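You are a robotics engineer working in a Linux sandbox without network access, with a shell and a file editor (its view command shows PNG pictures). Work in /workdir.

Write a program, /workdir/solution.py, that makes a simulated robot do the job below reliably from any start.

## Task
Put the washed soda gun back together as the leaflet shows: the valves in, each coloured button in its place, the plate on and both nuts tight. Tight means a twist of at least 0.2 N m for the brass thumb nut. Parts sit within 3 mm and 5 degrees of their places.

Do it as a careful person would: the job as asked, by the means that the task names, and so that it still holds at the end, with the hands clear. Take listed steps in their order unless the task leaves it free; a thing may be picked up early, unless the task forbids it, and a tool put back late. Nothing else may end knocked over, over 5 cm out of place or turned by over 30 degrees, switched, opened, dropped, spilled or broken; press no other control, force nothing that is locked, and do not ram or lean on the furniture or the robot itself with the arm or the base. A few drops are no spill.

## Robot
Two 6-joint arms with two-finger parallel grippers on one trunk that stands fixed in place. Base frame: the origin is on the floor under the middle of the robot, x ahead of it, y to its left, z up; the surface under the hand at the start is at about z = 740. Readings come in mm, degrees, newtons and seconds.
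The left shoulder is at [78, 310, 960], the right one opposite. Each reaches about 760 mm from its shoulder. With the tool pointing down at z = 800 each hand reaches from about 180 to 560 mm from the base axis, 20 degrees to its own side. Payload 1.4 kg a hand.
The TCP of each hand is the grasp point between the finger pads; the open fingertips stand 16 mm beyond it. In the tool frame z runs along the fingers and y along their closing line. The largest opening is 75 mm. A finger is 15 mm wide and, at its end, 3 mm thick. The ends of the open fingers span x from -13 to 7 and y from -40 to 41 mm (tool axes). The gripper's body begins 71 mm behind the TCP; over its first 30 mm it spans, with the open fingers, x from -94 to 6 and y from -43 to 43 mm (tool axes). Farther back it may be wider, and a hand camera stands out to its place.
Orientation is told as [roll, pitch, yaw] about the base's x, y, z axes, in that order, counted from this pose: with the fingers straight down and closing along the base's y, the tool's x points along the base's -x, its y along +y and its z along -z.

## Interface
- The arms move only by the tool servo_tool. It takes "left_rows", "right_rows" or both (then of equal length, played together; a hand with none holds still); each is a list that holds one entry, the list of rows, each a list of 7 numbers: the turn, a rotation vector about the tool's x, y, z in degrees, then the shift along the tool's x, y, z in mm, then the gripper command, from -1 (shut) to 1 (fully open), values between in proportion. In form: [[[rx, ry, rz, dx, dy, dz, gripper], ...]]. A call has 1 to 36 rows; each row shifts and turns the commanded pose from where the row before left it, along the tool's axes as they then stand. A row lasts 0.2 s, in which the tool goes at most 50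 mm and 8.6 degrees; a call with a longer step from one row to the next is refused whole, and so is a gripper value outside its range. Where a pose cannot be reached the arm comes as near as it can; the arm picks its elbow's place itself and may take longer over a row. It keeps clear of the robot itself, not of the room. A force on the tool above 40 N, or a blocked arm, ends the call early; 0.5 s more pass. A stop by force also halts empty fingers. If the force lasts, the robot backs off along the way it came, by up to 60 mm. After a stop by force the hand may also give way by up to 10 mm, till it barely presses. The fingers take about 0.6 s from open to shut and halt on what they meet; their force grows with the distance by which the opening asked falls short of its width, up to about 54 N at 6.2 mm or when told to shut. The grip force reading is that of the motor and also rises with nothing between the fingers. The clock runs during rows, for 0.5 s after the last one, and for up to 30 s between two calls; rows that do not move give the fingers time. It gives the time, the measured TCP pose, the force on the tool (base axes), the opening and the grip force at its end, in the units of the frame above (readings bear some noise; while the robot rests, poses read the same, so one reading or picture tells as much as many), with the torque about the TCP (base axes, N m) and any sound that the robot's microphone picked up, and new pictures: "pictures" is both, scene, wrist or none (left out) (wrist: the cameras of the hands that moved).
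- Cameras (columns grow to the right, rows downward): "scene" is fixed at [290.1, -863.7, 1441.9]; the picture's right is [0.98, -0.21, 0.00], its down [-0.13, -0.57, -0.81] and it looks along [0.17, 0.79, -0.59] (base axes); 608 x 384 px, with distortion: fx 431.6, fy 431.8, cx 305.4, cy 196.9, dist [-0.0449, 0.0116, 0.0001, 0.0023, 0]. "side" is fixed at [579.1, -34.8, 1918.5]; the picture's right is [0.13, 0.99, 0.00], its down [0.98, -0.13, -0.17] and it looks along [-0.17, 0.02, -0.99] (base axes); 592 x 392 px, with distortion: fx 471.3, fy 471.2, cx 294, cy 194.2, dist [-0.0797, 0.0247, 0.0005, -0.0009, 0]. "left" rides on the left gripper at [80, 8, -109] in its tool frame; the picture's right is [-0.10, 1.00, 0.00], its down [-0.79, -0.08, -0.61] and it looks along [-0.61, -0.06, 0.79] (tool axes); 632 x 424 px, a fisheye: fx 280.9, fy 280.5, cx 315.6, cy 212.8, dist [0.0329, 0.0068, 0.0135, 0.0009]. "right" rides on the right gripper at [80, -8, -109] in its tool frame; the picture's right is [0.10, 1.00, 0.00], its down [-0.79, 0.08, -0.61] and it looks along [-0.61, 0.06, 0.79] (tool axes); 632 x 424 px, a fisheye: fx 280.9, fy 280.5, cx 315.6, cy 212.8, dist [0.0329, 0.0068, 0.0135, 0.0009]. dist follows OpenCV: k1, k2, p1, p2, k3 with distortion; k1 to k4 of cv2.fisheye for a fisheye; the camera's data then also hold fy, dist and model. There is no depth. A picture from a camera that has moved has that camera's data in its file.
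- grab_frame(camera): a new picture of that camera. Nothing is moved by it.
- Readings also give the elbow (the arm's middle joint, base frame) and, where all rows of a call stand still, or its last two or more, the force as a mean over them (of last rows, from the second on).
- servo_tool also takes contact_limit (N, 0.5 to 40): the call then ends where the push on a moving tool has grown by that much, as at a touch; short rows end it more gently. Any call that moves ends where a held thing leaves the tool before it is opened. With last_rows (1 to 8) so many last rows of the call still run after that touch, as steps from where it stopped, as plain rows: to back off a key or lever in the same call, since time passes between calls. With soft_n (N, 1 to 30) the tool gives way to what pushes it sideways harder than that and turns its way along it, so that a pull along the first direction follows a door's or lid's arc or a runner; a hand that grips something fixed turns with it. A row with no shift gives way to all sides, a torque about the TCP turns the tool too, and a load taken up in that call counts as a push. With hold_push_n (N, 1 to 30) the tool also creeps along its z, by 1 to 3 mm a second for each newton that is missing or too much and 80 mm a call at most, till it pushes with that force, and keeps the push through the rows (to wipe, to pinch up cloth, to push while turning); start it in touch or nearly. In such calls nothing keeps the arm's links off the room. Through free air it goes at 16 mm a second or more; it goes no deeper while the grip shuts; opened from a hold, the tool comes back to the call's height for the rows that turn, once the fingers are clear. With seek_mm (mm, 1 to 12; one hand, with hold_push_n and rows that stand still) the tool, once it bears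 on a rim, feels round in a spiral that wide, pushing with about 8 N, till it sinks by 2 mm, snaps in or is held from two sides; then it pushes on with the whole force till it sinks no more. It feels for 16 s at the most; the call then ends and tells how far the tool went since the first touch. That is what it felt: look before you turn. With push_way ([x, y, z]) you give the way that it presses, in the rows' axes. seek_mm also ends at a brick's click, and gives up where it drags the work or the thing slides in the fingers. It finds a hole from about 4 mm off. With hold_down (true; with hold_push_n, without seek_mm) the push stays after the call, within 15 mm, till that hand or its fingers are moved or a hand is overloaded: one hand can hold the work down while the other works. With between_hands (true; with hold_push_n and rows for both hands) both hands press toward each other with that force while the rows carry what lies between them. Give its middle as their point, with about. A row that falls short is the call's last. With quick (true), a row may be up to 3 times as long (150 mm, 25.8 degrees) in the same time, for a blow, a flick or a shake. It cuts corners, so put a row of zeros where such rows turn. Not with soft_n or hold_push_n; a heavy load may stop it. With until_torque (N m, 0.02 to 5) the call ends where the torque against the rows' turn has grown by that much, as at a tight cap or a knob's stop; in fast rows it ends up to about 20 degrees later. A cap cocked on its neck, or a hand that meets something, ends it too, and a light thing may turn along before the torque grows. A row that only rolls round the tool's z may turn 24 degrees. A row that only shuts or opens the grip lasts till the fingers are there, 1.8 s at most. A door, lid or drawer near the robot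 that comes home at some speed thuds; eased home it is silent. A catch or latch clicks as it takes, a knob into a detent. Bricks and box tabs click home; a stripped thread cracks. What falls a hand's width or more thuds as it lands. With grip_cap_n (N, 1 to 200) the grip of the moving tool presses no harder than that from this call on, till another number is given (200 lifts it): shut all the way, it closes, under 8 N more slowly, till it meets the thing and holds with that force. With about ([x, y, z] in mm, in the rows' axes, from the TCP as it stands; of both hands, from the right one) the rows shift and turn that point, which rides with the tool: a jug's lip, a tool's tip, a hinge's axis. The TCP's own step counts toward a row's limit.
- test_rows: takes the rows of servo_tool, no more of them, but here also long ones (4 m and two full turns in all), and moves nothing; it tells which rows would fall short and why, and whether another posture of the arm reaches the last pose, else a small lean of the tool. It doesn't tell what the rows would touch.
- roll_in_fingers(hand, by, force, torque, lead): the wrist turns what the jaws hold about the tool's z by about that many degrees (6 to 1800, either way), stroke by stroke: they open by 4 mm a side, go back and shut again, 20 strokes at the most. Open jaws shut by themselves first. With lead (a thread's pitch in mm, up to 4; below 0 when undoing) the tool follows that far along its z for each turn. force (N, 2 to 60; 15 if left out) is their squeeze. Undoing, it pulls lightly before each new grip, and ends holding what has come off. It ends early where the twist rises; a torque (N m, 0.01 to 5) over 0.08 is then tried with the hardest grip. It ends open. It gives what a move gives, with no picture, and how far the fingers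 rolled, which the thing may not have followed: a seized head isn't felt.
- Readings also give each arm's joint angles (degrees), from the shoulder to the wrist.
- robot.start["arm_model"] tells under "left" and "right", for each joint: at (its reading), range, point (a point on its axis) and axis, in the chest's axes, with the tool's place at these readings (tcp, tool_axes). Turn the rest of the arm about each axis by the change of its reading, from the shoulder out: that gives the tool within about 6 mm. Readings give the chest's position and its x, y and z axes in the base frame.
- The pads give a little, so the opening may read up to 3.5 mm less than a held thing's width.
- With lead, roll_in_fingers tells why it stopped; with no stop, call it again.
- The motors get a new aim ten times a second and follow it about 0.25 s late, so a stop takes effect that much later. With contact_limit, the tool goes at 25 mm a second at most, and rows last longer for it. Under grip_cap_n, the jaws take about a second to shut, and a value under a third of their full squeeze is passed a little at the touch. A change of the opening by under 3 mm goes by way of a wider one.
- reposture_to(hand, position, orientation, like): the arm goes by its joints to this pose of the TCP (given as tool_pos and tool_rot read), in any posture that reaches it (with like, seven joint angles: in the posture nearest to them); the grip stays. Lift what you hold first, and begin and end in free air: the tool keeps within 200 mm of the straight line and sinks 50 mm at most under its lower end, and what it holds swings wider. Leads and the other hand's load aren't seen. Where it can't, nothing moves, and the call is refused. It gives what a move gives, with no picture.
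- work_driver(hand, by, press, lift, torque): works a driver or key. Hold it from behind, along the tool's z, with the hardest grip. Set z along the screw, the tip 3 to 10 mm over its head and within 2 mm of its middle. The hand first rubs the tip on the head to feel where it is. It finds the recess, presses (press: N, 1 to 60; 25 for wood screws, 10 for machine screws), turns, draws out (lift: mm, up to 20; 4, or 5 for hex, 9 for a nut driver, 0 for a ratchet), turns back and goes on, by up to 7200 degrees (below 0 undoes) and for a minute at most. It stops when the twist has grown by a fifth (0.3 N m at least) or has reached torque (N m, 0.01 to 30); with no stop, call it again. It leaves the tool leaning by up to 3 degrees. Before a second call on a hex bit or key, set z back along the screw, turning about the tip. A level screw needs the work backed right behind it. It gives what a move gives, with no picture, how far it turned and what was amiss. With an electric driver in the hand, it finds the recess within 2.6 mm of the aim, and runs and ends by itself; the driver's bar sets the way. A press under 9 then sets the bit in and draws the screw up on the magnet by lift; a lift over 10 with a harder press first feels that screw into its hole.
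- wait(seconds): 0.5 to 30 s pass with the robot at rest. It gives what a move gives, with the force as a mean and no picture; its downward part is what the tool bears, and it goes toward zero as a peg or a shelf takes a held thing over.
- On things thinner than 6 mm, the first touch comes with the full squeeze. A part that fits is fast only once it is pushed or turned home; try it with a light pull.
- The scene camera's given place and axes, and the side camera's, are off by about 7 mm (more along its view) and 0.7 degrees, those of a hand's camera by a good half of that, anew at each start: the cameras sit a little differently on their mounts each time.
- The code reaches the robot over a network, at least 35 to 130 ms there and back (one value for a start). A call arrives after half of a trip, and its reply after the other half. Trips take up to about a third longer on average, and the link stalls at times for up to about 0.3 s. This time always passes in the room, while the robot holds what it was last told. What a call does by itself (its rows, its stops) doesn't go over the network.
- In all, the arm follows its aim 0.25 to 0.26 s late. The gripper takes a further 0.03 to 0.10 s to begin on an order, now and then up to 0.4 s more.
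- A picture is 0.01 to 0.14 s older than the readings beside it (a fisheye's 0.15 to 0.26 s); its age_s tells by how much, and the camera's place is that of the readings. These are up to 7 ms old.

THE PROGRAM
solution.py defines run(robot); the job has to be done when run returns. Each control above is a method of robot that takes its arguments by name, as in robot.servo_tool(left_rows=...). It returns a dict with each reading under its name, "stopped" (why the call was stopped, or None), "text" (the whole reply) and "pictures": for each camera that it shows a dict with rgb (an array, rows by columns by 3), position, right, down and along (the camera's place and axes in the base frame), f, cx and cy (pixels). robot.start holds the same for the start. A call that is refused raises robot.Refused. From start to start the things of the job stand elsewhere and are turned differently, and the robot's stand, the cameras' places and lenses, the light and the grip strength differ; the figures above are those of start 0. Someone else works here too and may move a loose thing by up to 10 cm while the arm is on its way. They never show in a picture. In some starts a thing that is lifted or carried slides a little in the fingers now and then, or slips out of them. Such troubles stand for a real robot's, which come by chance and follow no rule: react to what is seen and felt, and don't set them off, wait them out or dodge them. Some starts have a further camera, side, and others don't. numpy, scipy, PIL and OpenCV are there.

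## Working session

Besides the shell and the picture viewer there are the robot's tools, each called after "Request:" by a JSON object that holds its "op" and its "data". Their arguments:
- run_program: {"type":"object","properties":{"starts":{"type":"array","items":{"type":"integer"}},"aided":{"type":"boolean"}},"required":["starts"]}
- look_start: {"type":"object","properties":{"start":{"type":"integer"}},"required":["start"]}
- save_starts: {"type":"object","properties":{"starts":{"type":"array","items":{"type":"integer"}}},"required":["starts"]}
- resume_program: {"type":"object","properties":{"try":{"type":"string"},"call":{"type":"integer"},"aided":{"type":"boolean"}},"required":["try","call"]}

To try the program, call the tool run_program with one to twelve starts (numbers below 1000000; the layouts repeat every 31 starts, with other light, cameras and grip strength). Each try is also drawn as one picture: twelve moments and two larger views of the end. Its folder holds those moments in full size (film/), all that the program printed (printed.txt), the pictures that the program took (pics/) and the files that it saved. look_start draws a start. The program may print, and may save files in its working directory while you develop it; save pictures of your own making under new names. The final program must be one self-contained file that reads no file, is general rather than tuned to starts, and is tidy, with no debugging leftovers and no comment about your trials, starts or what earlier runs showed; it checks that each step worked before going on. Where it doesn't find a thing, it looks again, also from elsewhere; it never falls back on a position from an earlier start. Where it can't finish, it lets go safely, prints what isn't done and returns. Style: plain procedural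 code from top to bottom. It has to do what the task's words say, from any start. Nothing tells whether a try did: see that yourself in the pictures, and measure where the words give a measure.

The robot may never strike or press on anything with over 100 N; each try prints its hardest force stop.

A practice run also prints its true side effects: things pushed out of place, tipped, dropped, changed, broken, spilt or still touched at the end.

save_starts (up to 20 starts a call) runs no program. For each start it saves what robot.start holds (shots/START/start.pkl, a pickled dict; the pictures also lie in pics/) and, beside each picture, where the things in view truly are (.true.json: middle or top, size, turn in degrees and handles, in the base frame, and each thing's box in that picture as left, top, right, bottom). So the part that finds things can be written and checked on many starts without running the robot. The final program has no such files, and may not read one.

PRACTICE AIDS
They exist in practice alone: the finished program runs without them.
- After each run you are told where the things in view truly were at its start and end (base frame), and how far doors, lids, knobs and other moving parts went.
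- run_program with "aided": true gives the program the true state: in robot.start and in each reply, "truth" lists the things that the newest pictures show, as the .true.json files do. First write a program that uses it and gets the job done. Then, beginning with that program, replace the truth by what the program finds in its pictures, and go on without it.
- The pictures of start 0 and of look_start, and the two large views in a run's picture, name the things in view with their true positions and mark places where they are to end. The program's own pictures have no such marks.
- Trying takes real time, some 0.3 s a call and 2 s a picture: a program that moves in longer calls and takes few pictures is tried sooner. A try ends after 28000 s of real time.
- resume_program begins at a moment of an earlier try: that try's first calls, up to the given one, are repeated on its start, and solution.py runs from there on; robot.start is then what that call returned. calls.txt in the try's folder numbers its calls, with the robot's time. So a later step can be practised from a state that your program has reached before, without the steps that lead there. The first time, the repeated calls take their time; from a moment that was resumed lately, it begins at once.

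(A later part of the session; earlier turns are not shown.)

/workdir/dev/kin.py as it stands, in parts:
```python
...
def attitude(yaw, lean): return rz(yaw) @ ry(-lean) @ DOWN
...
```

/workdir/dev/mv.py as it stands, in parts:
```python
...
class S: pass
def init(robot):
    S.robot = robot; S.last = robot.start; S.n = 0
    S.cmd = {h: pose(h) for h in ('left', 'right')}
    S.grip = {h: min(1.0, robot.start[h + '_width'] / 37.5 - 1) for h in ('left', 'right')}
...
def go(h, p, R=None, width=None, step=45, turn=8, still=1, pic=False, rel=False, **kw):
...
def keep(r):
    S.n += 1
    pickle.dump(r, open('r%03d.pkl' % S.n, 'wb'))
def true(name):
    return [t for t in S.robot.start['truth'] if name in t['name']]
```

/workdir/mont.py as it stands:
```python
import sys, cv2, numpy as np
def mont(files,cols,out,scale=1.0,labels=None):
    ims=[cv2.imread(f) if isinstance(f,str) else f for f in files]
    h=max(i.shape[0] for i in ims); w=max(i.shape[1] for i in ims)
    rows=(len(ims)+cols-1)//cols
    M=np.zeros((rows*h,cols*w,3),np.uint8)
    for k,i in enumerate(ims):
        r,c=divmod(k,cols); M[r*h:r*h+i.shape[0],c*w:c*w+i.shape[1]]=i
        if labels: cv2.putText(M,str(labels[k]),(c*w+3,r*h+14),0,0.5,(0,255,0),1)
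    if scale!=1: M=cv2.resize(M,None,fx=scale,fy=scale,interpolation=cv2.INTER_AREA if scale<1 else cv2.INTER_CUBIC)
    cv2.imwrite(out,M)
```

View /workdir/v/a.png

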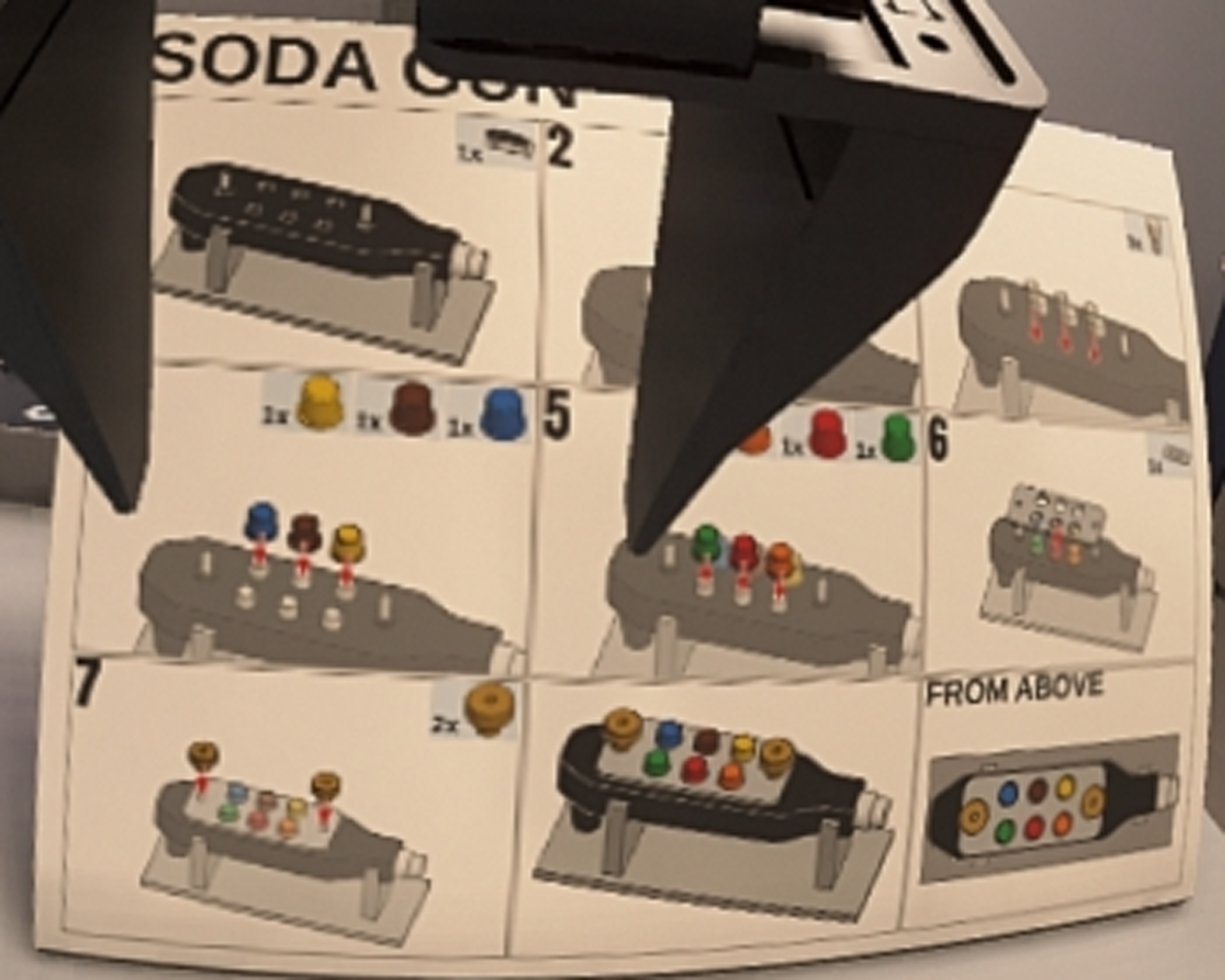

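View /workdir/v/b.png

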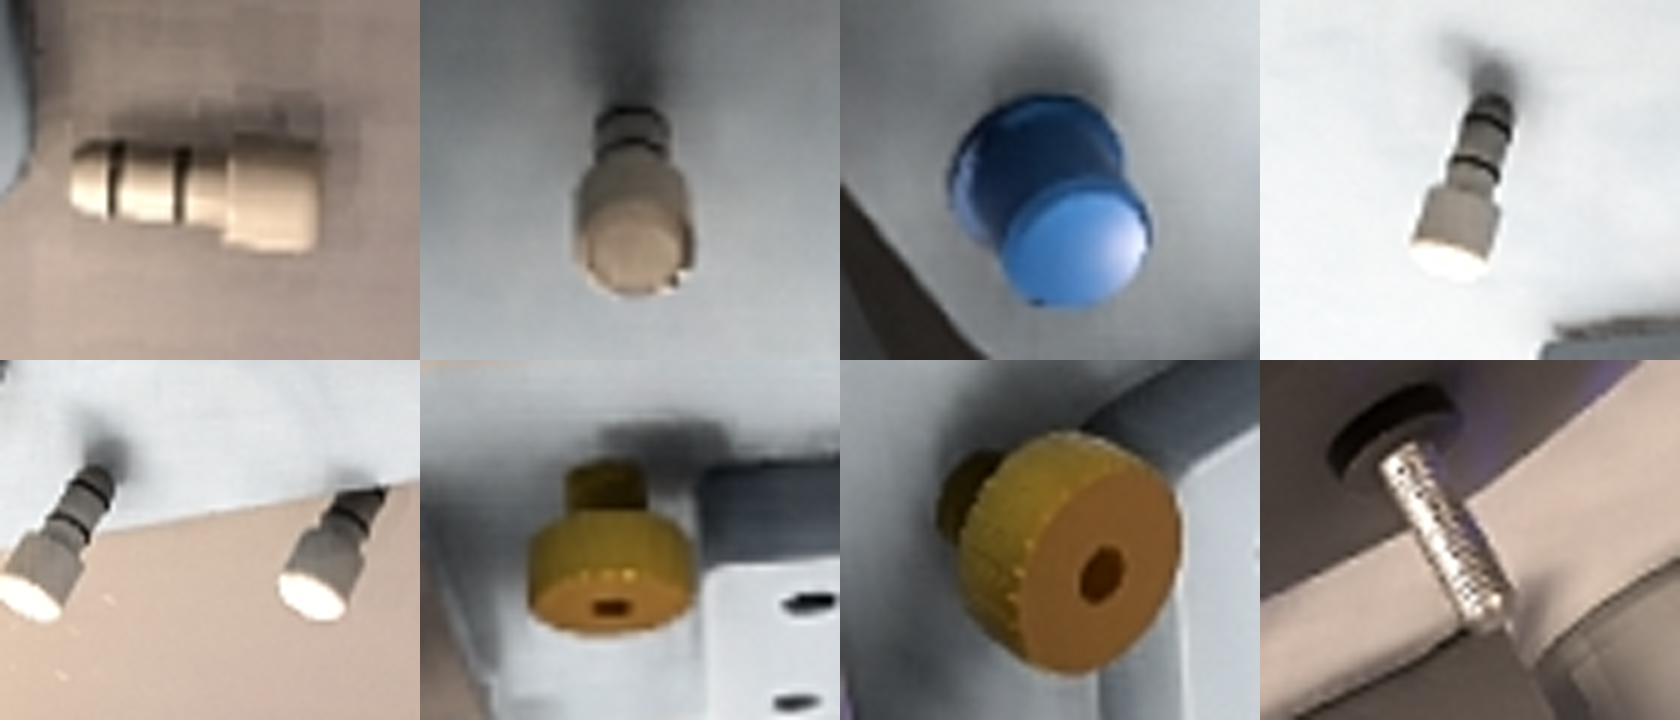

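```bash
cd /workdir; cat > dev/t.py <<'E'
import sys; sys.path.insert(0,'/workdir/dev'); sys.path.insert(0,'/workdir')
from kin import *
from mont import mont
import pickle, glob, json
from scipy.optimize import least_squares
np.set_printoptions(precision=2,suppress=True,linewidth=170)
def cam_of(p): return np.array(p['position'],float), np.array([p['right'],p['down'],p['along']],float).T
def proj(p,X,C=None):
    c,R=C or cam_of(p)
    x=(np.atleast_2d(X)-c)@R
    r=np.hypot(x[:,0],x[:,1])+1e-9; th=np.arctan2(r,x[:,2]); k=p['dist']
    d=th*(1+k[0]*th**2+k[1]*th**4+k[2]*th**6+k[3]*th**8)/r
    return np.c_[p['f']*x[:,0]*d+p['cx'],p['fy']*x[:,1]*d+p['cy']]
def ray(p,uv):
    uv=np.atleast_2d(uv).astype(float)
    x=(uv[:,0]-p['cx'])/p['f']; y=(uv[:,1]-p['cy'])/p['fy']; d=np.hypot(x,y)+1e-9; th=d.copy(); k=p['dist']
    for i in range(20): th=d/(1+k[0]*th**2+k[1]*th**4+k[2]*th**6+k[3]*th**8)
    return np.c_[x/d*np.sin(th),y/d*np.sin(th),np.cos(th)]
def truth(i):
    T={}
    for f in glob.glob(f'/workdir/shots/{i}/pics/*.true.json'):
        for t in json.load(open(f))['things']:
            if 'tilt' in t: T[(t['name'],tuple(t['centre']))]=t
    return [t for k,t in sorted(T.items())]
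E
python3 - <<'E'
import sys; sys.path.insert(0,'dev')
from t import *
ims=[]
for i in range(6):
  s=pickle.load(open(f'shots/{i}/start.pkl','rb'))
  p=s['pictures']['right']; im=p['rgb'][:,:,::-1].copy()
  for t in truth(i):
    u=proj(p,t['centre'])[0]; cv2.circle(im,tuple(int(x) for x in u),2,(255,0,255),-1)
  ims.append(im[:300])
for n in (3,4,6,7,9,12):
  r=pickle.load(open(f'runs/004_start0/r{n:03d}.pkl','rb')); p=r['pictures']['left']; im=p['rgb'][:,:,::-1].copy()
  for t in truth(0):
    u=proj(p,t['centre'])[0]; cv2.circle(im,tuple(int(x) for x in u),2,(255,0,255),-1)
  ims.append(im[:300])
mont(ims,3,'v/a.png')
print(r['truth'][0], r.keys())
E
```

```text
{'name': 'soda gun body', 'centre': [488.0, 63.0, 805.0], 'size': [254.0, 90.0, 110.0], 'yaw': -90.0, 'tilt': 0, 'foot_top_z': [750.0, 860.0]} dict_keys(['stopped', 'text', 'clock', 'left_tool_pos', 'left_tool_rot', 'left_contact_force', 'left_moment', 'left_width', 'left_grasp_force', 'left_joint angles', 'left_elbow', 'right_tool_pos', 'right_tool_rot', 'right_contact_force', 'right_moment', 'right_width', 'right_grasp_force', 'right_joint angles', 'right_elbow', "left joints allow a turn about the tool's z of", 'chest position', 'chest axes', 'truth', 'pictures'])
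```

View /workdir/v/a.png

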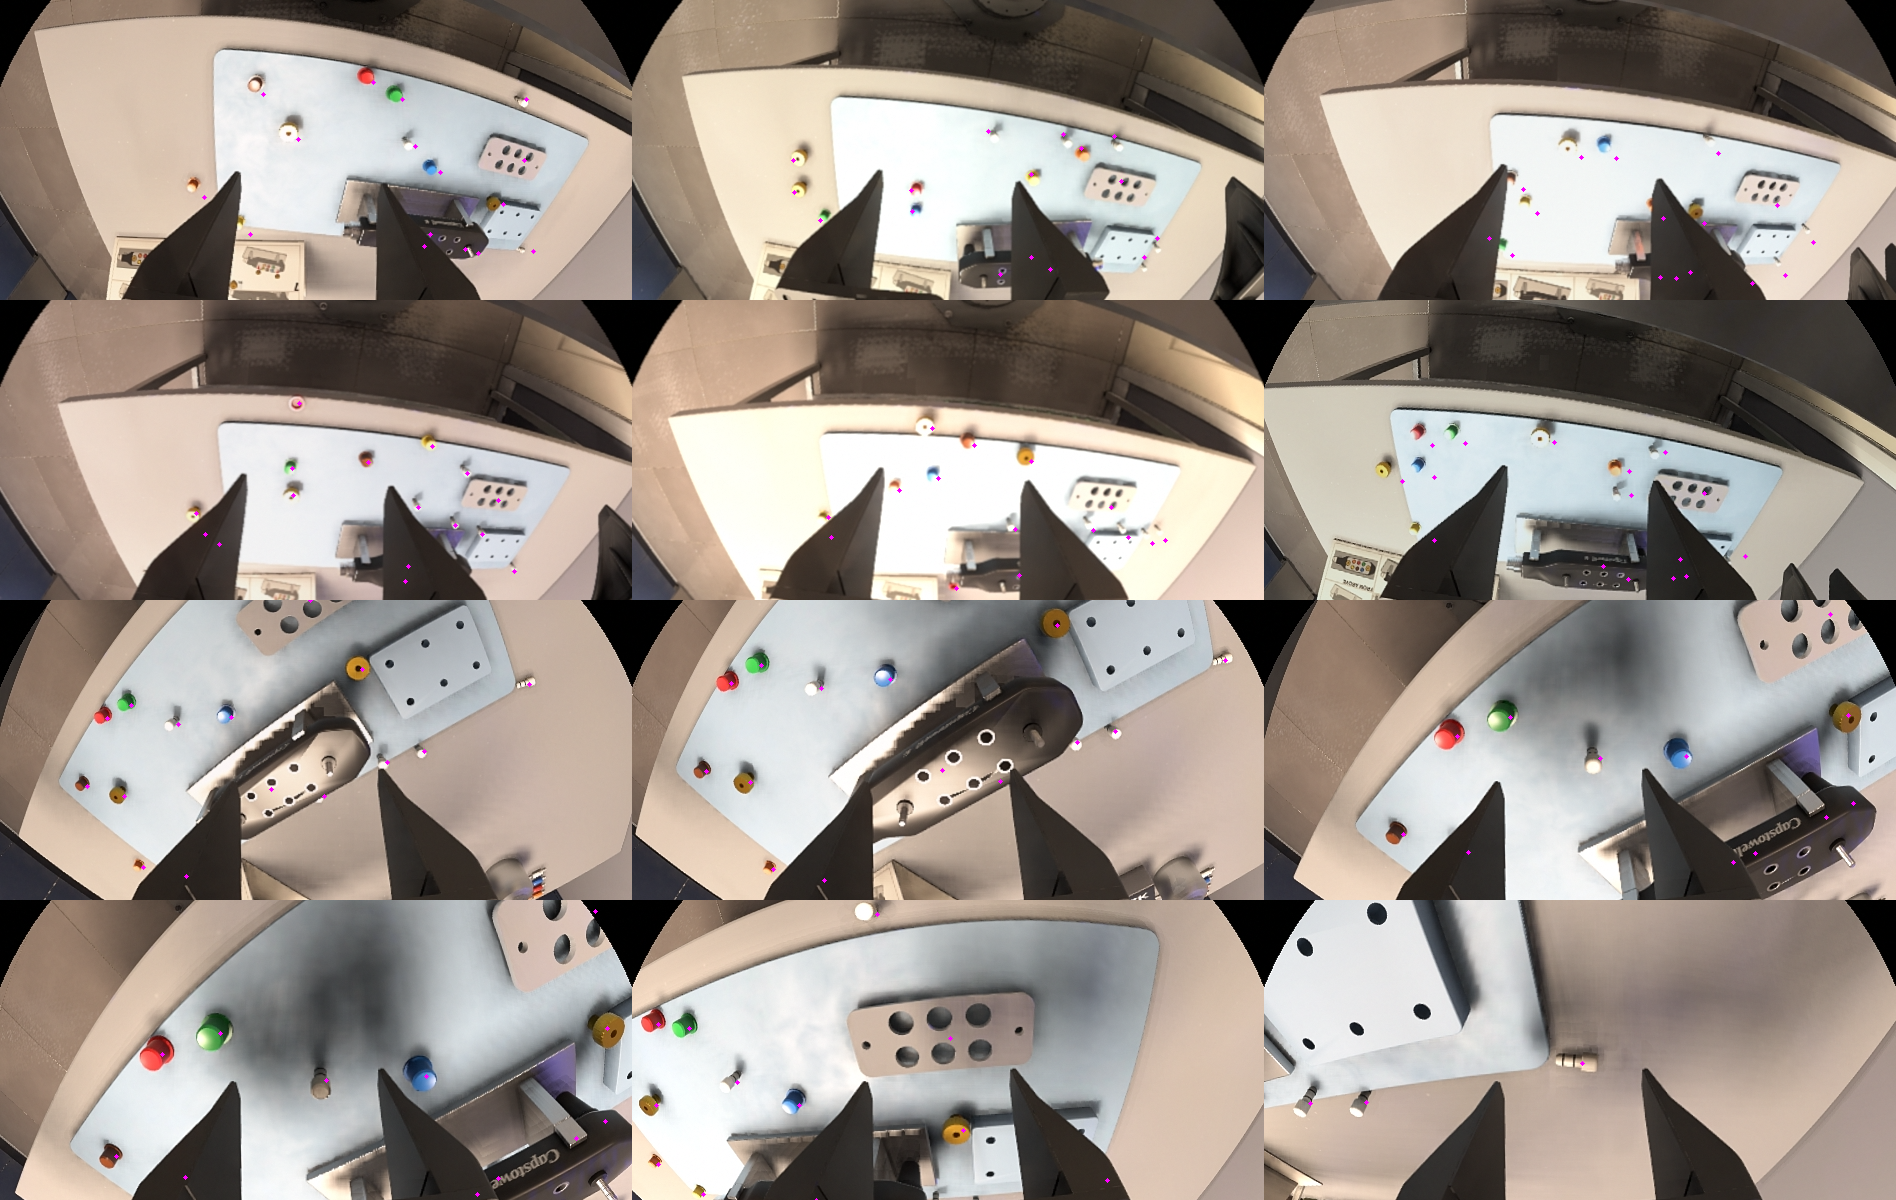

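```bash
cd /workdir; python3 - <<'E'
import sys; sys.path.insert(0,'dev')
from t import *
def ortho(p,z,x0,x1,y0,y1,s,C=None):
    X,Y=np.meshgrid(np.arange(x0,x1,1/s),np.arange(y0,y1,1/s),indexing='ij')
    u=proj(p,np.c_[X.ravel(),Y.ravel(),np.full(X.size,z)],C).astype(np.float32).reshape(*X.shape,2)
    im=cv2.remap(p['rgb'][:,:,::-1].copy(),u[...,0],u[...,1],cv2.INTER_CUBIC)
    for x in range(x0,x1,10): cv2.line(im,(0,(x-x0)*s),(6,(x-x0)*s),(0,255,0),1); cv2.putText(im,str(x),(8,(x-x0)*s+4),0,0.35,(0,255,0))
    for y in range(y0,y1,10): cv2.line(im,((y-y0)*s,0),((y-y0)*s,6),(0,255,0),1); cv2.putText(im,str(y),((y-y0)*s-8,18),0,0.35,(0,255,0))
    return im
L=lambda n:pickle.load(open(f'runs/004_start0/r{n:03d}.pkl','rb'))['pictures']['left']
a=ortho(L(5),836,440,540,-70,200,5); b=ortho(L(9),764,310,400,130,300,6)
mont([a,b],1,'v/a.png')
E
```

```text
(no output)
```

View /workdir/v/a.png

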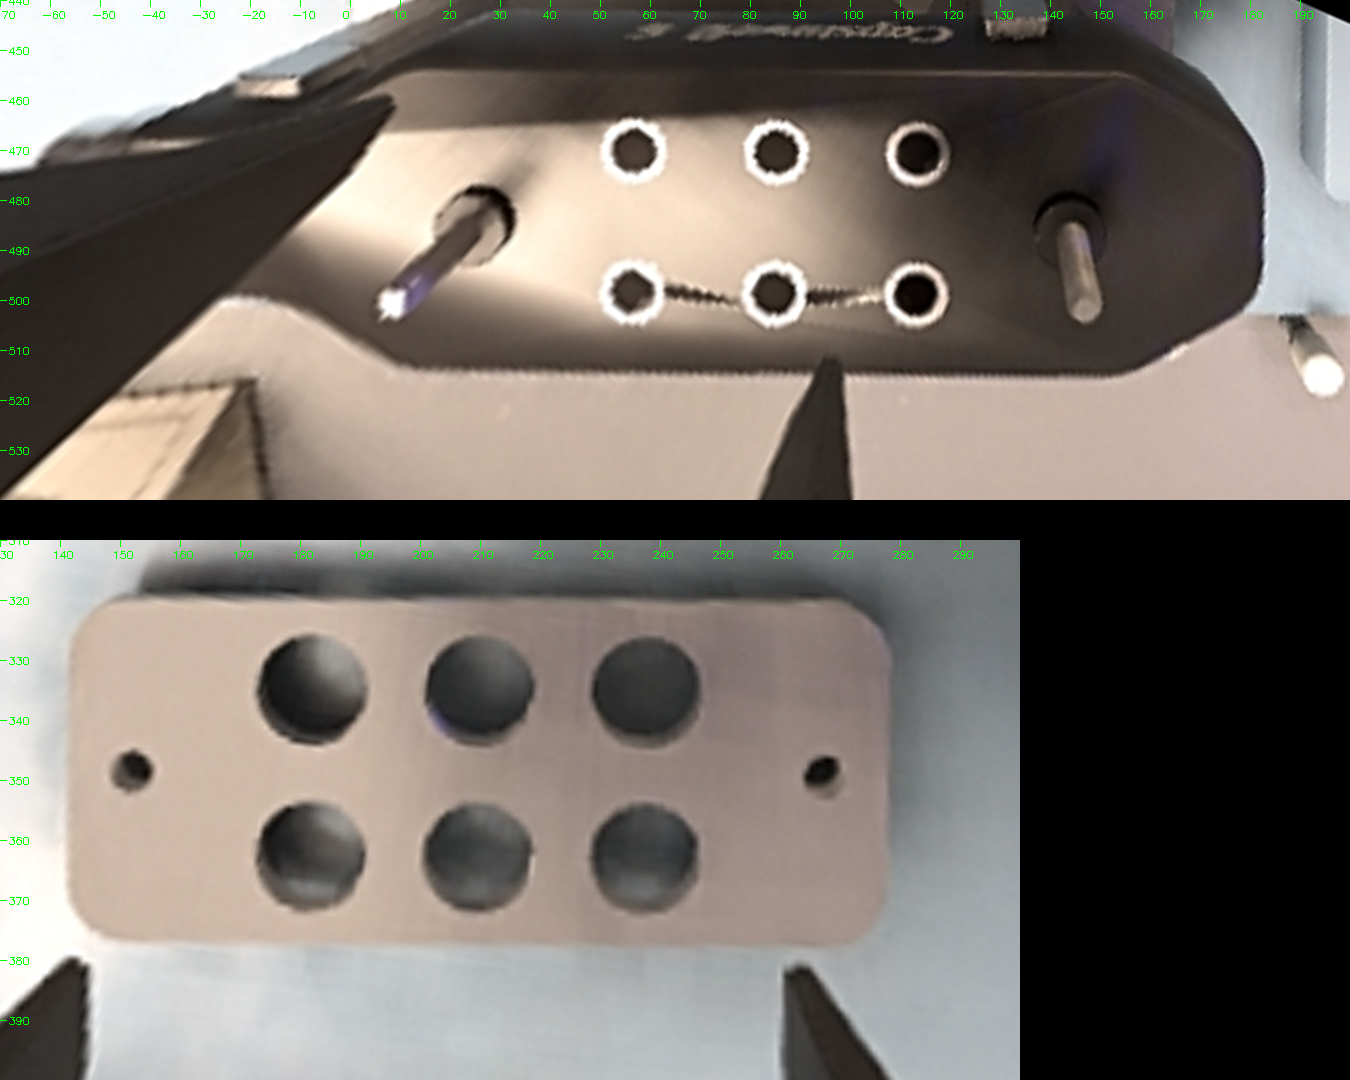

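```bash
cd /workdir; cat > dev/e2.py <<'E'
def run(robot):
    init(robot)
    t0=time.time(); print('wall',time.strftime('%H:%M:%S'))
    go('left', [350,90,900], attitude(0,0), width=20)
    go('right', [350,-100,1000], attitude(60,20))
    go('right', [350,-10,950], attitude(90,45), pic=True)
    go('left', [350,100,830], attitude(0,30), width=20)
    keep(robot.grab_frame(camera='right'))
    go('right', [350,-100,1000], attitude(60,20))
    go('right', [300,-300,1000], attitude(0,0))
    go('left', [400,100,930], attitude(-40,10), width=75)
    go('left', [484,90,900], attitude(-90,20), pic=True)
    go('left', [484,68,850], attitude(-90,20), pic=True)
    go('left', [484,60,824], attitude(-90,20), step=10,pic=True)
    go('left', [484,60,824], width=0, still=5)
    go('left', [484,60,870], step=10, still=3, pic=True)
    print(true('body'), [t for t in S.last['truth'] if 'body' in t['name']])
    keep(robot.grab_frame(camera='scene'))
    go('left', [450,-30,880], attitude(-90,20), step=15, still=3, pic=True)
    print([t for t in S.last['truth'] if 'body' in t['name']])
    go('left', [475,-60,880], attitude(-90,20), step=15, still=3)
    go('left', [475,-60,826], attitude(-90,20), step=6, still=3)
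    go('left', [475,-60,826], width=75, still=5)
    go('left', [450,0,930], pic=True)
    print('wall',time.strftime('%H:%M:%S'))
E
cat dev/kin.py dev/mv.py dev/e2.py > solution.py
```

```text
(no output)
```

Request:
{"op": "run_program", "data": {"starts": [0,31,62,93], "aided": true}}

```text
start 0: the program ran to its end; ended at 31 s after 19 calls; force stops 0; side effects: none; picture: runs/005_start0/film.png
truly, at the start (base frame, mm): soda gun body middle [488.0, 63.0, 805.0], turned -90.0 degrees; gun valve middle [257.0, 177.0, 753.0], turned 56.0 degrees; blue gun button middle [401.0, 66.0, 758.0], turned 94.0 degrees; gun valve middle [578.0, 234.0, 753.0], turned -150.0 degrees; brown gun button middle [314.0, -205.0, 758.0], turned 45.0 degrees; gun valve middle [555.0, 91.0, 763.0], turned -11.0 degrees; yellow gun button middle [557.0, -229.0, 758.0], turned 128.0 degrees; gun valve middle [573.0, 410.0, 745.0], turned -5.0 degrees; green gun button middle [300.0, -24.0, 758.0], turned 55.0 degrees; gun valve middle [363.0, 10.0, 763.0], turned 171.0 degrees; red gun button middle [284.0, -67.0, 758.0], turned 156.0 degrees; gun valve middle [559.0, 185.0, 763.0], turned 4.0 degrees; orange gun button middle [492.0, -308.0, 748.0], turned 2.0 degrees; button plate middle [353.0, 216.0, 761.0], turned -90.0 degrees; brass thumb nut middle [444.0, 219.0, 761.0], turned -23.0 degrees; brass thumb nut middle [373.0, -156.0, 761.0], turned -133.0 degrees
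truly, at the end (base frame, mm): soda gun body middle [488.0, 63.0, 805.0], turned -90.0 degrees; gun valve middle [257.0, 177.0, 753.0], turned 56.0 degrees; blue gun button middle [401.0, 66.0, 758.0], turned 94.0 degrees; gun valve middle [578.0, 234.0, 753.0], turned -150.0 degrees; brown gun button middle [314.0, -205.0, 758.0], turned 45.0 degrees; gun valve middle [555.0, 91.0, 763.0], turned -11.0 degrees; yellow gun button middle [557.0, -229.0, 758.0], turned 128.0 degrees; gun valve middle [573.0, 410.0, 745.0], turned -5.0 degrees; green gun button middle [300.0, -24.0, 758.0], turned 55.0 degrees; gun valve middle [363.0, 10.0, 763.0], turned 171.0 degrees; red gun button middle [284.0, -67.0, 758.0], turned 156.0 degrees; gun valve middle [559.0, 185.0, 763.0], turned 4.0 degrees; orange gun button middle [492.0, -308.0, 748.0], turned 2.0 degrees; button plate middle [353.0, 215.0, 761.0], turned -90.0 degrees; brass thumb nut middle [444.0, 219.0, 761.0], turned -23.0 degrees; brass thumb nut middle [373.0, -156.0, 761.0], turned -133.0 degrees
.] err [ 3.3 -2.1  4.4] [-0.1 -0.4 -0.5] F [-1.1, -0.2, 0.2] M [-0.06, -0.04, -0.01] w 75.0 0.1 None dt 3.8
left clk 7.8 aim [350. 100. 830.] err [ 0.4 -4.7 39.7] [-0.2 18.1 -0.1] F [1.8, -0.4, -0.4] M [-0.02, 0.0, -0.01] w 20.1 0.0 None dt 0.7
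right clk 9.6 aim [ 350. -100. 1000.] err [-1.3  0.2  1.4] [ 0.3 -0.2  0.4] F [-1.5, -1.1, -1.9] M [0.03, 0.02, 0.01] w 75.0 0.0 None dt 1.4
right clk 12.0 aim [ 300. -300. 1000.] err [1.9 0.4 0. ] [ 0.4 -0.4  0.2] F [-0.5, -0.2, -0.3] M [0.01, -0.01, 0.04] w 75.0 0.1 None dt 1.7
left clk 13.8 aim [400. 100. 930.] err [14.8 -4.7 11.9] [-0.2 13.9  5.7] F [-3.0, 1.5, -1.1] M [0.02, -0.01, 0.03] w 75.1 0.1 None dt 1.7
left clk 15.6 aim [484.  90. 900.] err [-15.5   3.1   6.6] [ 4.  15.  19.3] F [-0.9, -0.4, 0.5] M [0.03, 0.03, 0.0] w 75.1 0.0 None dt 3.4
left clk 16.7 aim [484.  68. 850.] err [-18.8  15.4  14.2] [ 4.5 14.9 20.2] F [2.3, 0.7, 6.1] M [0.1, -0.21, 0.06] w 75.0 0.1 None dt 3.4
left clk 18.1 aim [484.  60. 824.] err [-19.3  22.1  37.6] [ 4.9 13.2 21. ] F [2.2, 2.1, 13.3] M [0.26, -0.37, 0.11] w 74.9 0.1 None dt 3.9
left clk 20.7 aim [484.  60. 824.] err [-4.4 18.  30.7] [ 3.5  9.7 20.5] F [2.5, 2.9, 9.5] M [0.09, -0.03, 0.04] w 0.1 41.4 None dt 3.3
left clk 22.9 aim [484.  60. 870.] err [-11.3   9.2   4.4] [ 4.  14.8 19.6] F [-3.1, 1.6, -0.6] M [0.03, -0.04, 0.0] w 0.1 41.8 None dt 4.0
[{'name': 'soda gun body', 'centre': [488.0, 63.0, 805.0], 'size': [254.0, 90.0, 110.0], 'yaw': -90.0, 'tilt': 0, 'foot_top_z': [750.0, 860.0]}] [{'name': 'soda gun body', 'centre': [488.0, 63.0, 805.0], 'size': [254.0, 90.0, 110.0], 'yaw': -90.0, 'tilt': 0, 'foot_top_z': [750.0, 860.0]}]
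left clk 24.0 aim [450. -30. 880.] err [20.7 77.  -4.2] [ 4.  14.7 19.3] F [-2.4, 0.8, -0.6] M [0.01, -0.03, 0.01] w 0.1 41.0 None dt 2.6
[{'name': 'soda gun body', 'centre': [488.0, 63.0, 805.0], 'size': [254.0, 90.0, 110.0], 'yaw': -90.0, 'tilt': 0, 'foot_top_z': [750.0, 860.0]}]
left clk 24.7 aim [475. -60. 880.] err [ -2.6 105.6  -6.8] [ 3.9 14.7 19.3] F [-1.4, 0.7, -0.2] M [0.03, -0.02, 0.01] w 0.1 41.5 None dt 0.6
left clk 27.7 aim [475. -60. 826.] err [ -6.6 107.1  28.4] [ 2.  12.2 19.6] F [2.0, 1.0, 11.2] M [0.08, -0.02, -0.03] w 0.1 42.0 None dt 3.4
left clk 29.9 aim [475. -60. 826.] err [-35.5  98.3  39.1] [ 1.9 18.4 19.9] F [-3.4, 0.4, 14.4] M [0.2, -0.3, 0.02] w 73.8 0.0 None dt 3.0
left clk 31.3 aim [450.   0. 930.] err [-9.9 89.  -2.7] [ 3.6 16.5 19.6] F [-0.1, 0.3, -1.0] M [0.01, 0.0, 0.0] w 74.8 0.1 None dt 4.1
wall 13:53:10

start 31: the program ran to its end; ended at 31 s after 19 calls; force stops 0; side effects: none; picture: runs/005_start31/film.png
truly, at the start (base frame, mm): soda gun body middle [488.0, 63.0, 805.0], turned -90.0 degrees; gun valve middle [257.0, 177.0, 753.0], turned 56.0 degrees; blue gun button middle [401.0, 66.0, 758.0], turned 94.0 degrees; gun valve middle [578.0, 234.0, 753.0], turned -150.0 degrees; brown gun button middle [314.0, -205.0, 758.0], turned 45.0 degrees; gun valve middle [555.0, 91.0, 763.0], turned -11.0 degrees; yellow gun button middle [557.0, -229.0, 758.0], turned 128.0 degrees; gun valve middle [573.0, 410.0, 745.0], turned -5.0 degrees; green gun button middle [300.0, -24.0, 758.0], turned 55.0 degrees; gun valve middle [363.0, 10.0, 763.0], turned 171.0 degrees; red gun button middle [284.0, -67.0, 758.0], turned 156.0 degrees; gun valve middle [559.0, 185.0, 763.0], turned 4.0 degrees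; orange gun button middle [492.0, -308.0, 748.0], turned 2.0 degrees; button plate middle [353.0, 216.0, 761.0], turned -90.0 degrees; brass thumb nut middle [444.0, 219.0, 761.0], turned -23.0 degrees; brass thumb nut middle [373.0, -156.0, 761.0], turned -133.0 degrees
truly, at the end (base frame, mm): soda gun body middle [488.0, 63.0, 805.0], turned -90.0 degrees; gun valve middle [257.0, 177.0, 753.0], turned 56.0 degrees; blue gun button middle [401.0, 66.0, 758.0], turned 94.0 degrees; gun valve middle [578.0, 234.0, 753.0], turned -150.0 degrees; brown gun button middle [314.0, -205.0, 758.0], turned 45.0 degrees; gun valve middle [555.0, 91.0, 763.0], turned -11.0 degrees; yellow gun button middle [557.0, -229.0, 758.0], turned 128.0 degrees; gun valve middle [573.0, 410.0, 745.0], turned -5.0 degrees; green gun button middle [300.0, -24.0, 758.0], turned 55.0 degrees; gun valve middle [363.0, 10.0, 763.0], turned 171.0 degrees; red gun button middle [284.0, -67.0, 758.0], turned 156.0 degrees; gun valve middle [559.0, 185.0, 763.0], turned 4.0 degrees; orange gun button middle [492.0, -308.0, 748.0], turned 2.0 degrees; button plate middle [353.0, 215.0, 761.0], turned -90.0 degrees; brass thumb nut middle [444.0, 219.0, 761.0], turned -23.0 degrees; brass thumb nut middle [373.0, -156.0, 761.0], turned -133.0 degrees
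rr [ 1.7 -0.3  4.5] [-0.1 -0.6 -0.6] F [0.5, -0.9, 1.3] M [0.0, 0.02, -0.02] w 75.2 0.0 None dt 3.1
left clk 7.7 aim [350. 100. 830.] err [ 1.9 -4.6 36.5] [-0.1 17.3  0.1] F [3.6, -0.8, -0.6] M [-0.01, 0.06, -0.05] w 19.5 0.1 None dt 0.7
right clk 9.6 aim [ 350. -100. 1000.] err [-0.1  1.6 -0.7] [ 0.3 -0.1  0.8] F [-2.3, -0.4, -0.8] M [0.02, -0.04, 0.01] w 75.2 0.1 None dt 1.3
right clk 12.0 aim [ 300. -300. 1000.] err [ 1.8  2.6 -0.4] [ 0.1 -0.4  0.4] F [1.7, -0.7, 1.1] M [0.0, -0.04, 0.04] w 75.2 0.1 None dt 1.5
left clk 13.8 aim [400. 100. 930.] err [15.2 -6.  11.9] [-0.3 13.9  5.3] F [-4.3, 2.8, -0.7] M [0.0, 0.02, 0.03] w 74.9 0.0 None dt 1.8
left clk 15.6 aim [484.  90. 900.] err [-15.5   1.2   3.7] [ 4.2 15.1 19.3] F [2.7, -1.3, 1.6] M [0.03, 0.03, 0.0] w 74.9 0.0 None dt 3.9
left clk 16.7 aim [484.  68. 850.] err [-18.8  17.7  14.1] [ 4.9 14.8 20.5] F [3.6, 0.4, 6.3] M [0.12, -0.18, 0.05] w 74.8 0.0 None dt 3.5
left clk 18.1 aim [484.  60. 824.] err [-19.7  24.   37.6] [ 5.4 13.  21. ] F [1.9, 2.5, 14.5] M [0.29, -0.36, 0.11] w 74.9 0.1 None dt 4.3
left clk 20.3 aim [484.  60. 824.] err [ 0.5 22.8 30.4] [ 4.5  8.4 20.7] F [1.6, 4.8, 8.3] M [0.11, -0.03, 0.0] w 0.0 39.5 None dt 2.7
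left clk 22.4 aim [484.  60. 870.] err [-10.9   9.5   3. ] [ 4.4 14.4 19.3] F [-2.4, 1.9, -0.7] M [0.04, -0.04, -0.04] w 0.0 39.4 None dt 4.1
[{'name': 'soda gun body', 'centre': [488.0, 63.0, 805.0], 'size': [254.0, 90.0, 110.0], 'yaw': -90.0, 'tilt': 0, 'foot_top_z': [750.0, 860.0]}] [{'name': 'soda gun body', 'centre': [488.0, 63.0, 805.0], 'size': [254.0, 90.0, 110.0], 'yaw': -90.0, 'tilt': 0, 'foot_top_z': [750.0, 860.0]}]
left clk 23.7 aim [450. -30. 880.] err [20.8 71.2 -6.3] [ 3.7 14.6 18.9] F [-2.7, 0.9, 0.3] M [-0.01, -0.01, 0.02] w 0.0 40.1 None dt 2.7
[{'name': 'soda gun body', 'centre': [488.0, 63.0, 805.0], 'size': [254.0, 90.0, 110.0], 'yaw': -90.0, 'tilt': 0, 'foot_top_z': [750.0, 860.0]}]
left clk 24.4 aim [475. -60. 880.] err [ -3.  100.5  -8.2] [ 3.6 14.4 18.9] F [-0.2, 0.8, -0.5] M [0.03, 0.04, 0.02] w 0.0 39.4 None dt 0.8
left clk 27.4 aim [475. -60. 826.] err [ -6.6 101.3  28.4] [ 1.6 11.9 19.6] F [3.1, 1.3, 12.8] M [0.09, 0.02, -0.04] w 0.0 39.5 None dt 3.8
left clk 29.6 aim [475. -60. 826.] err [-35.5  92.6  38.3] [ 2.  17.6 19.7] F [-2.5, 1.0, 14.3] M [0.25, -0.32, 0.02] w 73.9 0.1 None dt 3.3
left clk 30.9 aim [450.   0. 930.] err [-10.1  84.1  -7.3] [ 3.8 16.1 19.1] F [0.7, -1.6, -0.2] M [-0.04, -0.01, 0.02] w 74.9 0.0 None dt 4.2
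wall 13:53:11

start 62: the program ran to its end; ended at 31 s after 19 calls; force stops 0; side effects: none; picture: runs/005_start62/film.png
truly, at the start (base frame, mm): soda gun body middle [488.0, 63.0, 805.0], turned -90.0 degrees; gun valve middle [257.0, 177.0, 753.0], turned 56.0 degrees; blue gun button middle [401.0, 66.0, 758.0], turned 94.0 degrees; gun valve middle [578.0, 234.0, 753.0], turned -150.0 degrees; brown gun button middle [314.0, -205.0, 758.0], turned 45.0 degrees; gun valve middle [555.0, 91.0, 763.0], turned -11.0 degrees; yellow gun button middle [557.0, -229.0, 758.0], turned 128.0 degrees; gun valve middle [573.0, 410.0, 745.0], turned -5.0 degrees; green gun button middle [300.0, -24.0, 758.0], turned 55.0 degrees; gun valve middle [363.0, 10.0, 763.0], turned 171.0 degrees; red gun button middle [284.0, -67.0, 758.0], turned 156.0 degrees; gun valve middle [559.0, 185.0, 763.0], turned 4.0 degrees; orange gun button middle [492.0, -308.0, 748.0], turned 2.0 degrees; button plate middle [353.0, 216.0, 761.0], turned -90.0 degrees; brass thumb nut middle [444.0, 219.0, 761.0], turned -23.0 degrees; brass thumb nut middle [373.0, -156.0, 761.0], turned -133.0 degrees
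truly, at the end (base frame, mm): soda gun body middle [488.0, 63.0, 805.0], turned -90.0 degrees; gun valve middle [257.0, 177.0, 753.0], turned 56.0 degrees; blue gun button middle [401.0, 66.0, 758.0], turned 94.0 degrees; gun valve middle [578.0, 234.0, 753.0], turned -150.0 degrees; brown gun button middle [314.0, -205.0, 758.0], turned 45.0 degrees; gun valve middle [555.0, 91.0, 763.0], turned -11.0 degrees; yellow gun button middle [557.0, -229.0, 758.0], turned 128.0 degrees; gun valve middle [573.0, 410.0, 745.0], turned -5.0 degrees; green gun button middle [300.0, -24.0, 758.0], turned 55.0 degrees; gun valve middle [363.0, 10.0, 763.0], turned 171.0 degrees; red gun button middle [284.0, -67.0, 758.0], turned 156.0 degrees; gun valve middle [559.0, 185.0, 763.0], turned 4.0 degrees; orange gun button middle [492.0, -308.0, 748.0], turned 2.0 degrees; button plate middle [353.0, 215.0, 761.0], turned -90.0 degrees; brass thumb nut middle [444.0, 219.0, 761.0], turned -23.0 degrees; brass thumb nut middle [373.0, -156.0, 761.0], turned -133.0 degrees
] err [ 1.9 -1.2  5.3] [-0.  -0.6 -0.7] F [0.4, -0.1, 0.1] M [-0.01, 0.03, -0.01] w 75.0 0.0 None dt 3.7
left clk 7.7 aim [350. 100. 830.] err [ 0.6 -6.2 39.3] [ 0.2 17.8 -0.3] F [1.8, -1.2, 0.0] M [-0.01, 0.03, 0.01] w 20.6 0.0 None dt 0.9
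right clk 9.5 aim [ 350. -100. 1000.] err [-1.9  1.5  0.9] [ 0.3 -0.4  0.4] F [-1.5, -0.9, -1.6] M [0.03, 0.0, 0.08] w 75.0 0.1 None dt 1.4
right clk 11.9 aim [ 300. -300. 1000.] err [2.3 0.7 0.5] [ 0.3 -0.3  0.1] F [1.2, 1.1, 1.1] M [0.02, 0.04, 0.02] w 75.0 0.0 None dt 1.7
left clk 13.7 aim [400. 100. 930.] err [14.6 -5.6 11.9] [ 0.1 14.1  5.4] F [-4.2, 0.7, -0.3] M [0.02, -0.03, -0.02] w 74.9 0.0 None dt 1.7
left clk 15.4 aim [484.  90. 900.] err [-15.8   2.9   5.8] [ 3.9 15.4 18.9] F [-5.4, 2.1, -0.8] M [0.03, 0.0, 0.06] w 74.9 0.0 None dt 3.1
left clk 16.6 aim [484.  68. 850.] err [-17.8  14.3  14.1] [ 4.2 14.9 19.8] F [2.2, 1.6, 5.4] M [0.1, -0.16, 0.04] w 74.8 0.1 None dt 3.3
left clk 18.0 aim [484.  60. 824.] err [-18.4  21.   37.9] [ 4.5 13.2 20.7] F [1.9, 2.4, 14.9] M [0.26, -0.36, 0.09] w 74.7 0.0 None dt 3.9
left clk 20.1 aim [484.  60. 824.] err [ 2.4 22.  30.4] [ 4.   8.2 20.6] F [1.6, 4.7, 7.3] M [0.07, -0.07, -0.03] w 0.1 38.4 None dt 2.8
left clk 22.3 aim [484.  60. 870.] err [-11.4  10.    4.5] [ 4.1 14.4 19. ] F [-3.4, 2.1, 0.0] M [0.01, -0.06, 0.02] w 0.1 38.3 None dt 4.0
[{'name': 'soda gun body', 'centre': [488.0, 63.0, 805.0], 'size': [254.0, 90.0, 110.0], 'yaw': -90.0, 'tilt': 0, 'foot_top_z': [750.0, 860.0]}] [{'name': 'soda gun body', 'centre': [488.0, 63.0, 805.0], 'size': [254.0, 90.0, 110.0], 'yaw': -90.0, 'tilt': 0, 'foot_top_z': [750.0, 860.0]}]
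left clk 23.5 aim [450. -30. 880.] err [20.1 72.8 -4.6] [ 4.1 14.5 19. ] F [-2.5, 1.4, 0.0] M [0.02, -0.04, 0.0] w 0.1 37.9 None dt 2.6
[{'name': 'soda gun body', 'centre': [488.0, 63.0, 805.0], 'size': [254.0, 90.0, 110.0], 'yaw': -90.0, 'tilt': 0, 'foot_top_z': [750.0, 860.0]}]
left clk 24.3 aim [475. -60. 880.] err [ -4.6 101.2  -4.8] [ 3.6 14.6 18.9] F [-1.4, 1.0, -0.1] M [-0.03, 0.02, -0.02] w 0.1 38.4 None dt 0.7
left clk 27.3 aim [475. -60. 826.] err [ -9.  101.2  28.6] [ 1.4 11.9 19.4] F [2.3, 1.2, 12.9] M [0.05, -0.01, -0.02] w 0.1 37.9 None dt 4.0
left clk 29.6 aim [475. -60. 826.] err [-38.4  92.7  38.6] [ 1.8 17.9 19.4] F [-5.4, 0.1, 13.0] M [0.21, -0.3, 0.06] w 73.9 0.1 None dt 3.4
left clk 31.0 aim [450.   0. 930.] err [-12.9  84.8  -4.9] [ 3.5 16.6 19.2] F [-0.6, 1.1, -1.6] M [-0.01, 0.04, -0.02] w 74.9 0.0 None dt 4.1
wall 13:53:11

start 93: the program ran to its end; ended at 30 s after 19 calls; force stops 0; side effects: none; picture: runs/005_start93/film.png
truly, at the start (base frame, mm): soda gun body middle [488.0, 63.0, 805.0], turned -90.0 degrees; gun valve middle [257.0, 177.0, 753.0], turned 56.0 degrees; blue gun button middle [401.0, 66.0, 758.0], turned 94.0 degrees; gun valve middle [578.0, 234.0, 753.0], turned -150.0 degrees; brown gun button middle [314.0, -205.0, 758.0], turned 45.0 degrees; gun valve middle [555.0, 91.0, 763.0], turned -11.0 degrees; yellow gun button middle [557.0, -229.0, 758.0], turned 128.0 degrees; gun valve middle [573.0, 410.0, 745.0], turned -5.0 degrees; green gun button middle [300.0, -24.0, 758.0], turned 55.0 degrees; gun valve middle [363.0, 10.0, 763.0], turned 171.0 degrees; red gun button middle [284.0, -67.0, 758.0], turned 156.0 degrees; gun valve middle [559.0, 185.0, 763.0], turned 4.0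 degrees; orange gun button middle [492.0, -308.0, 748.0], turned 2.0 degrees; button plate middle [353.0, 216.0, 761.0], turned -90.0 degrees; brass thumb nut middle [444.0, 219.0, 761.0], turned -23.0 degrees; brass thumb nut middle [373.0, -156.0, 761.0], turned -133.0 degrees
truly, at the end (base frame, mm): soda gun body middle [488.0, 63.0, 805.0], turned -90.0 degrees; gun valve middle [257.0, 177.0, 753.0], turned 56.0 degrees; blue gun button middle [401.0, 66.0, 758.0], turned 94.0 degrees; gun valve middle [578.0, 234.0, 753.0], turned -150.0 degrees; brown gun button middle [314.0, -205.0, 758.0], turned 45.0 degrees; gun valve middle [555.0, 91.0, 763.0], turned -11.0 degrees; yellow gun button middle [557.0, -229.0, 758.0], turned 128.0 degrees; gun valve middle [573.0, 410.0, 745.0], turned -5.0 degrees; green gun button middle [300.0, -24.0, 758.0], turned 55.0 degrees; gun valve middle [363.0, 10.0, 763.0], turned 171.0 degrees; red gun button middle [284.0, -67.0, 758.0], turned 156.0 degrees; gun valve middle [559.0, 185.0, 763.0], turned 4.0 degrees; orange gun button middle [492.0, -308.0, 748.0], turned 2.0 degrees; button plate middle [353.0, 215.0, 761.0], turned -90.0 degrees; brass thumb nut middle [444.0, 219.0, 761.0], turned -23.0 degrees; brass thumb nut middle [373.0, -156.0, 761.0], turned -133.0 degrees
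. 950.] err [ 1.6 -1.9  4.9] [-0.  -0.2 -0.7] F [-0.1, 0.0, 0.9] M [-0.02, 0.0, -0.05] w 75.0 0.1 None dt 3.6
left clk 6.6 aim [350. 100. 830.] err [ 2.3 -6.5 37.1] [-0.1 17.2 -0.2] F [2.7, -0.4, 0.0] M [0.0, 0.02, -0.04] w 20.1 0.1 None dt 0.7
right clk 8.4 aim [ 350. -100. 1000.] err [-2.4  0.  -0.1] [ 0.3 -0.1  0.4] F [-2.2, -1.7, -1.9] M [0.06, -0.04, -0.02] w 75.0 0.1 None dt 1.4
right clk 10.8 aim [ 300. -300. 1000.] err [0.1 1.5 0.4] [ 0.2 -0.1  0.5] F [0.4, 0.4, 0.5] M [0.02, -0.01, 0.04] w 75.0 0.0 None dt 1.5
left clk 12.5 aim [400. 100. 930.] err [17.  -6.3 10.8] [-0.1 13.8  5. ] F [-3.0, 1.7, -1.3] M [0.05, -0.05, 0.01] w 75.0 0.1 None dt 1.8
left clk 14.3 aim [484.  90. 900.] err [-14.1   2.7   6.6] [ 3.9 14.7 19.2] F [-3.2, 0.0, -0.3] M [-0.01, -0.04, 0.03] w 75.0 0.0 None dt 4.0
left clk 15.5 aim [484.  68. 850.] err [-17.2  15.1  13.6] [ 4.3 14.2 20.3] F [2.9, 0.7, 5.9] M [0.14, -0.18, 0.06] w 74.9 0.1 None dt 3.0
left clk 16.9 aim [484.  60. 824.] err [-17.9  21.7  37.3] [ 5.1 12.6 21.1] F [1.3, 3.6, 13.4] M [0.24, -0.4, 0.11] w 74.9 0.1 None dt 3.8
left clk 19.1 aim [484.  60. 824.] err [-0.1 19.2 30.4] [ 4.   8.5 20.3] F [1.7, 3.4, 9.4] M [0.12, 0.0, 0.04] w 0.0 36.3 None dt 2.8
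left clk 21.2 aim [484.  60. 870.] err [-10.6   7.1   4. ] [ 4.  14.4 18.9] F [0.1, 0.2, 0.8] M [0.02, -0.02, -0.01] w 0.0 36.4 None dt 3.7
[{'name': 'soda gun body', 'centre': [488.0, 63.0, 805.0], 'size': [254.0, 90.0, 110.0], 'yaw': -90.0, 'tilt': 0, 'foot_top_z': [750.0, 860.0]}] [{'name': 'soda gun body', 'centre': [488.0, 63.0, 805.0], 'size': [254.0, 90.0, 110.0], 'yaw': -90.0, 'tilt': 0, 'foot_top_z': [750.0, 860.0]}]
left clk 22.3 aim [450. -30. 880.] err [21.1 74.7 -4.8] [ 4.  14.5 18.8] F [-2.5, 0.4, -0.5] M [0.03, 0.0, -0.05] w 0.0 36.4 None dt 2.6
[{'name': 'soda gun body', 'centre': [488.0, 63.0, 805.0], 'size': [254.0, 90.0, 110.0], 'yaw': -90.0, 'tilt': 0, 'foot_top_z': [750.0, 860.0]}]
left clk 23.1 aim [475. -60. 880.] err [ -2.9 103.4  -8.6] [ 3.7 14.5 19.1] F [0.3, 0.1, 0.3] M [0.0, -0.03, -0.05] w 0.0 36.9 None dt 0.7
left clk 26.1 aim [475. -60. 826.] err [ -7.1 104.5  28.3] [ 1.5 11.8 19.6] F [2.3, 0.5, 13.4] M [0.05, 0.02, -0.05] w 0.0 36.8 None dt 3.4
left clk 28.2 aim [475. -60. 826.] err [-36.5  95.7  38.5] [ 1.7 17.8 19.5] F [-3.7, 1.3, 13.9] M [0.22, -0.34, 0.05] w 74.5 0.1 None dt 3.0
left clk 29.6 aim [450.   0. 930.] err [-9.1 85.9 -4. ] [ 3.5 16.1 19.1] F [1.4, -1.4, 1.0] M [-0.03, 0.02, 0.01] w 75.0 0.0 None dt 3.9
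wall 13:53:09
```

```bash
cd /workdir; grep wall runs/*/printed.txt
```

```text
runs/005_start0/printed.txt:wall 13:52:23
runs/005_start0/printed.txt:wall 13:53:10
runs/005_start31/printed.txt:wall 13:52:23
runs/005_start31/printed.txt:wall 13:53:11
runs/005_start62/printed.txt:wall 13:52:23
runs/005_start62/printed.txt:wall 13:53:11
runs/005_start93/printed.txt:wall 13:52:23
runs/005_start93/printed.txt:wall 13:53:09
```

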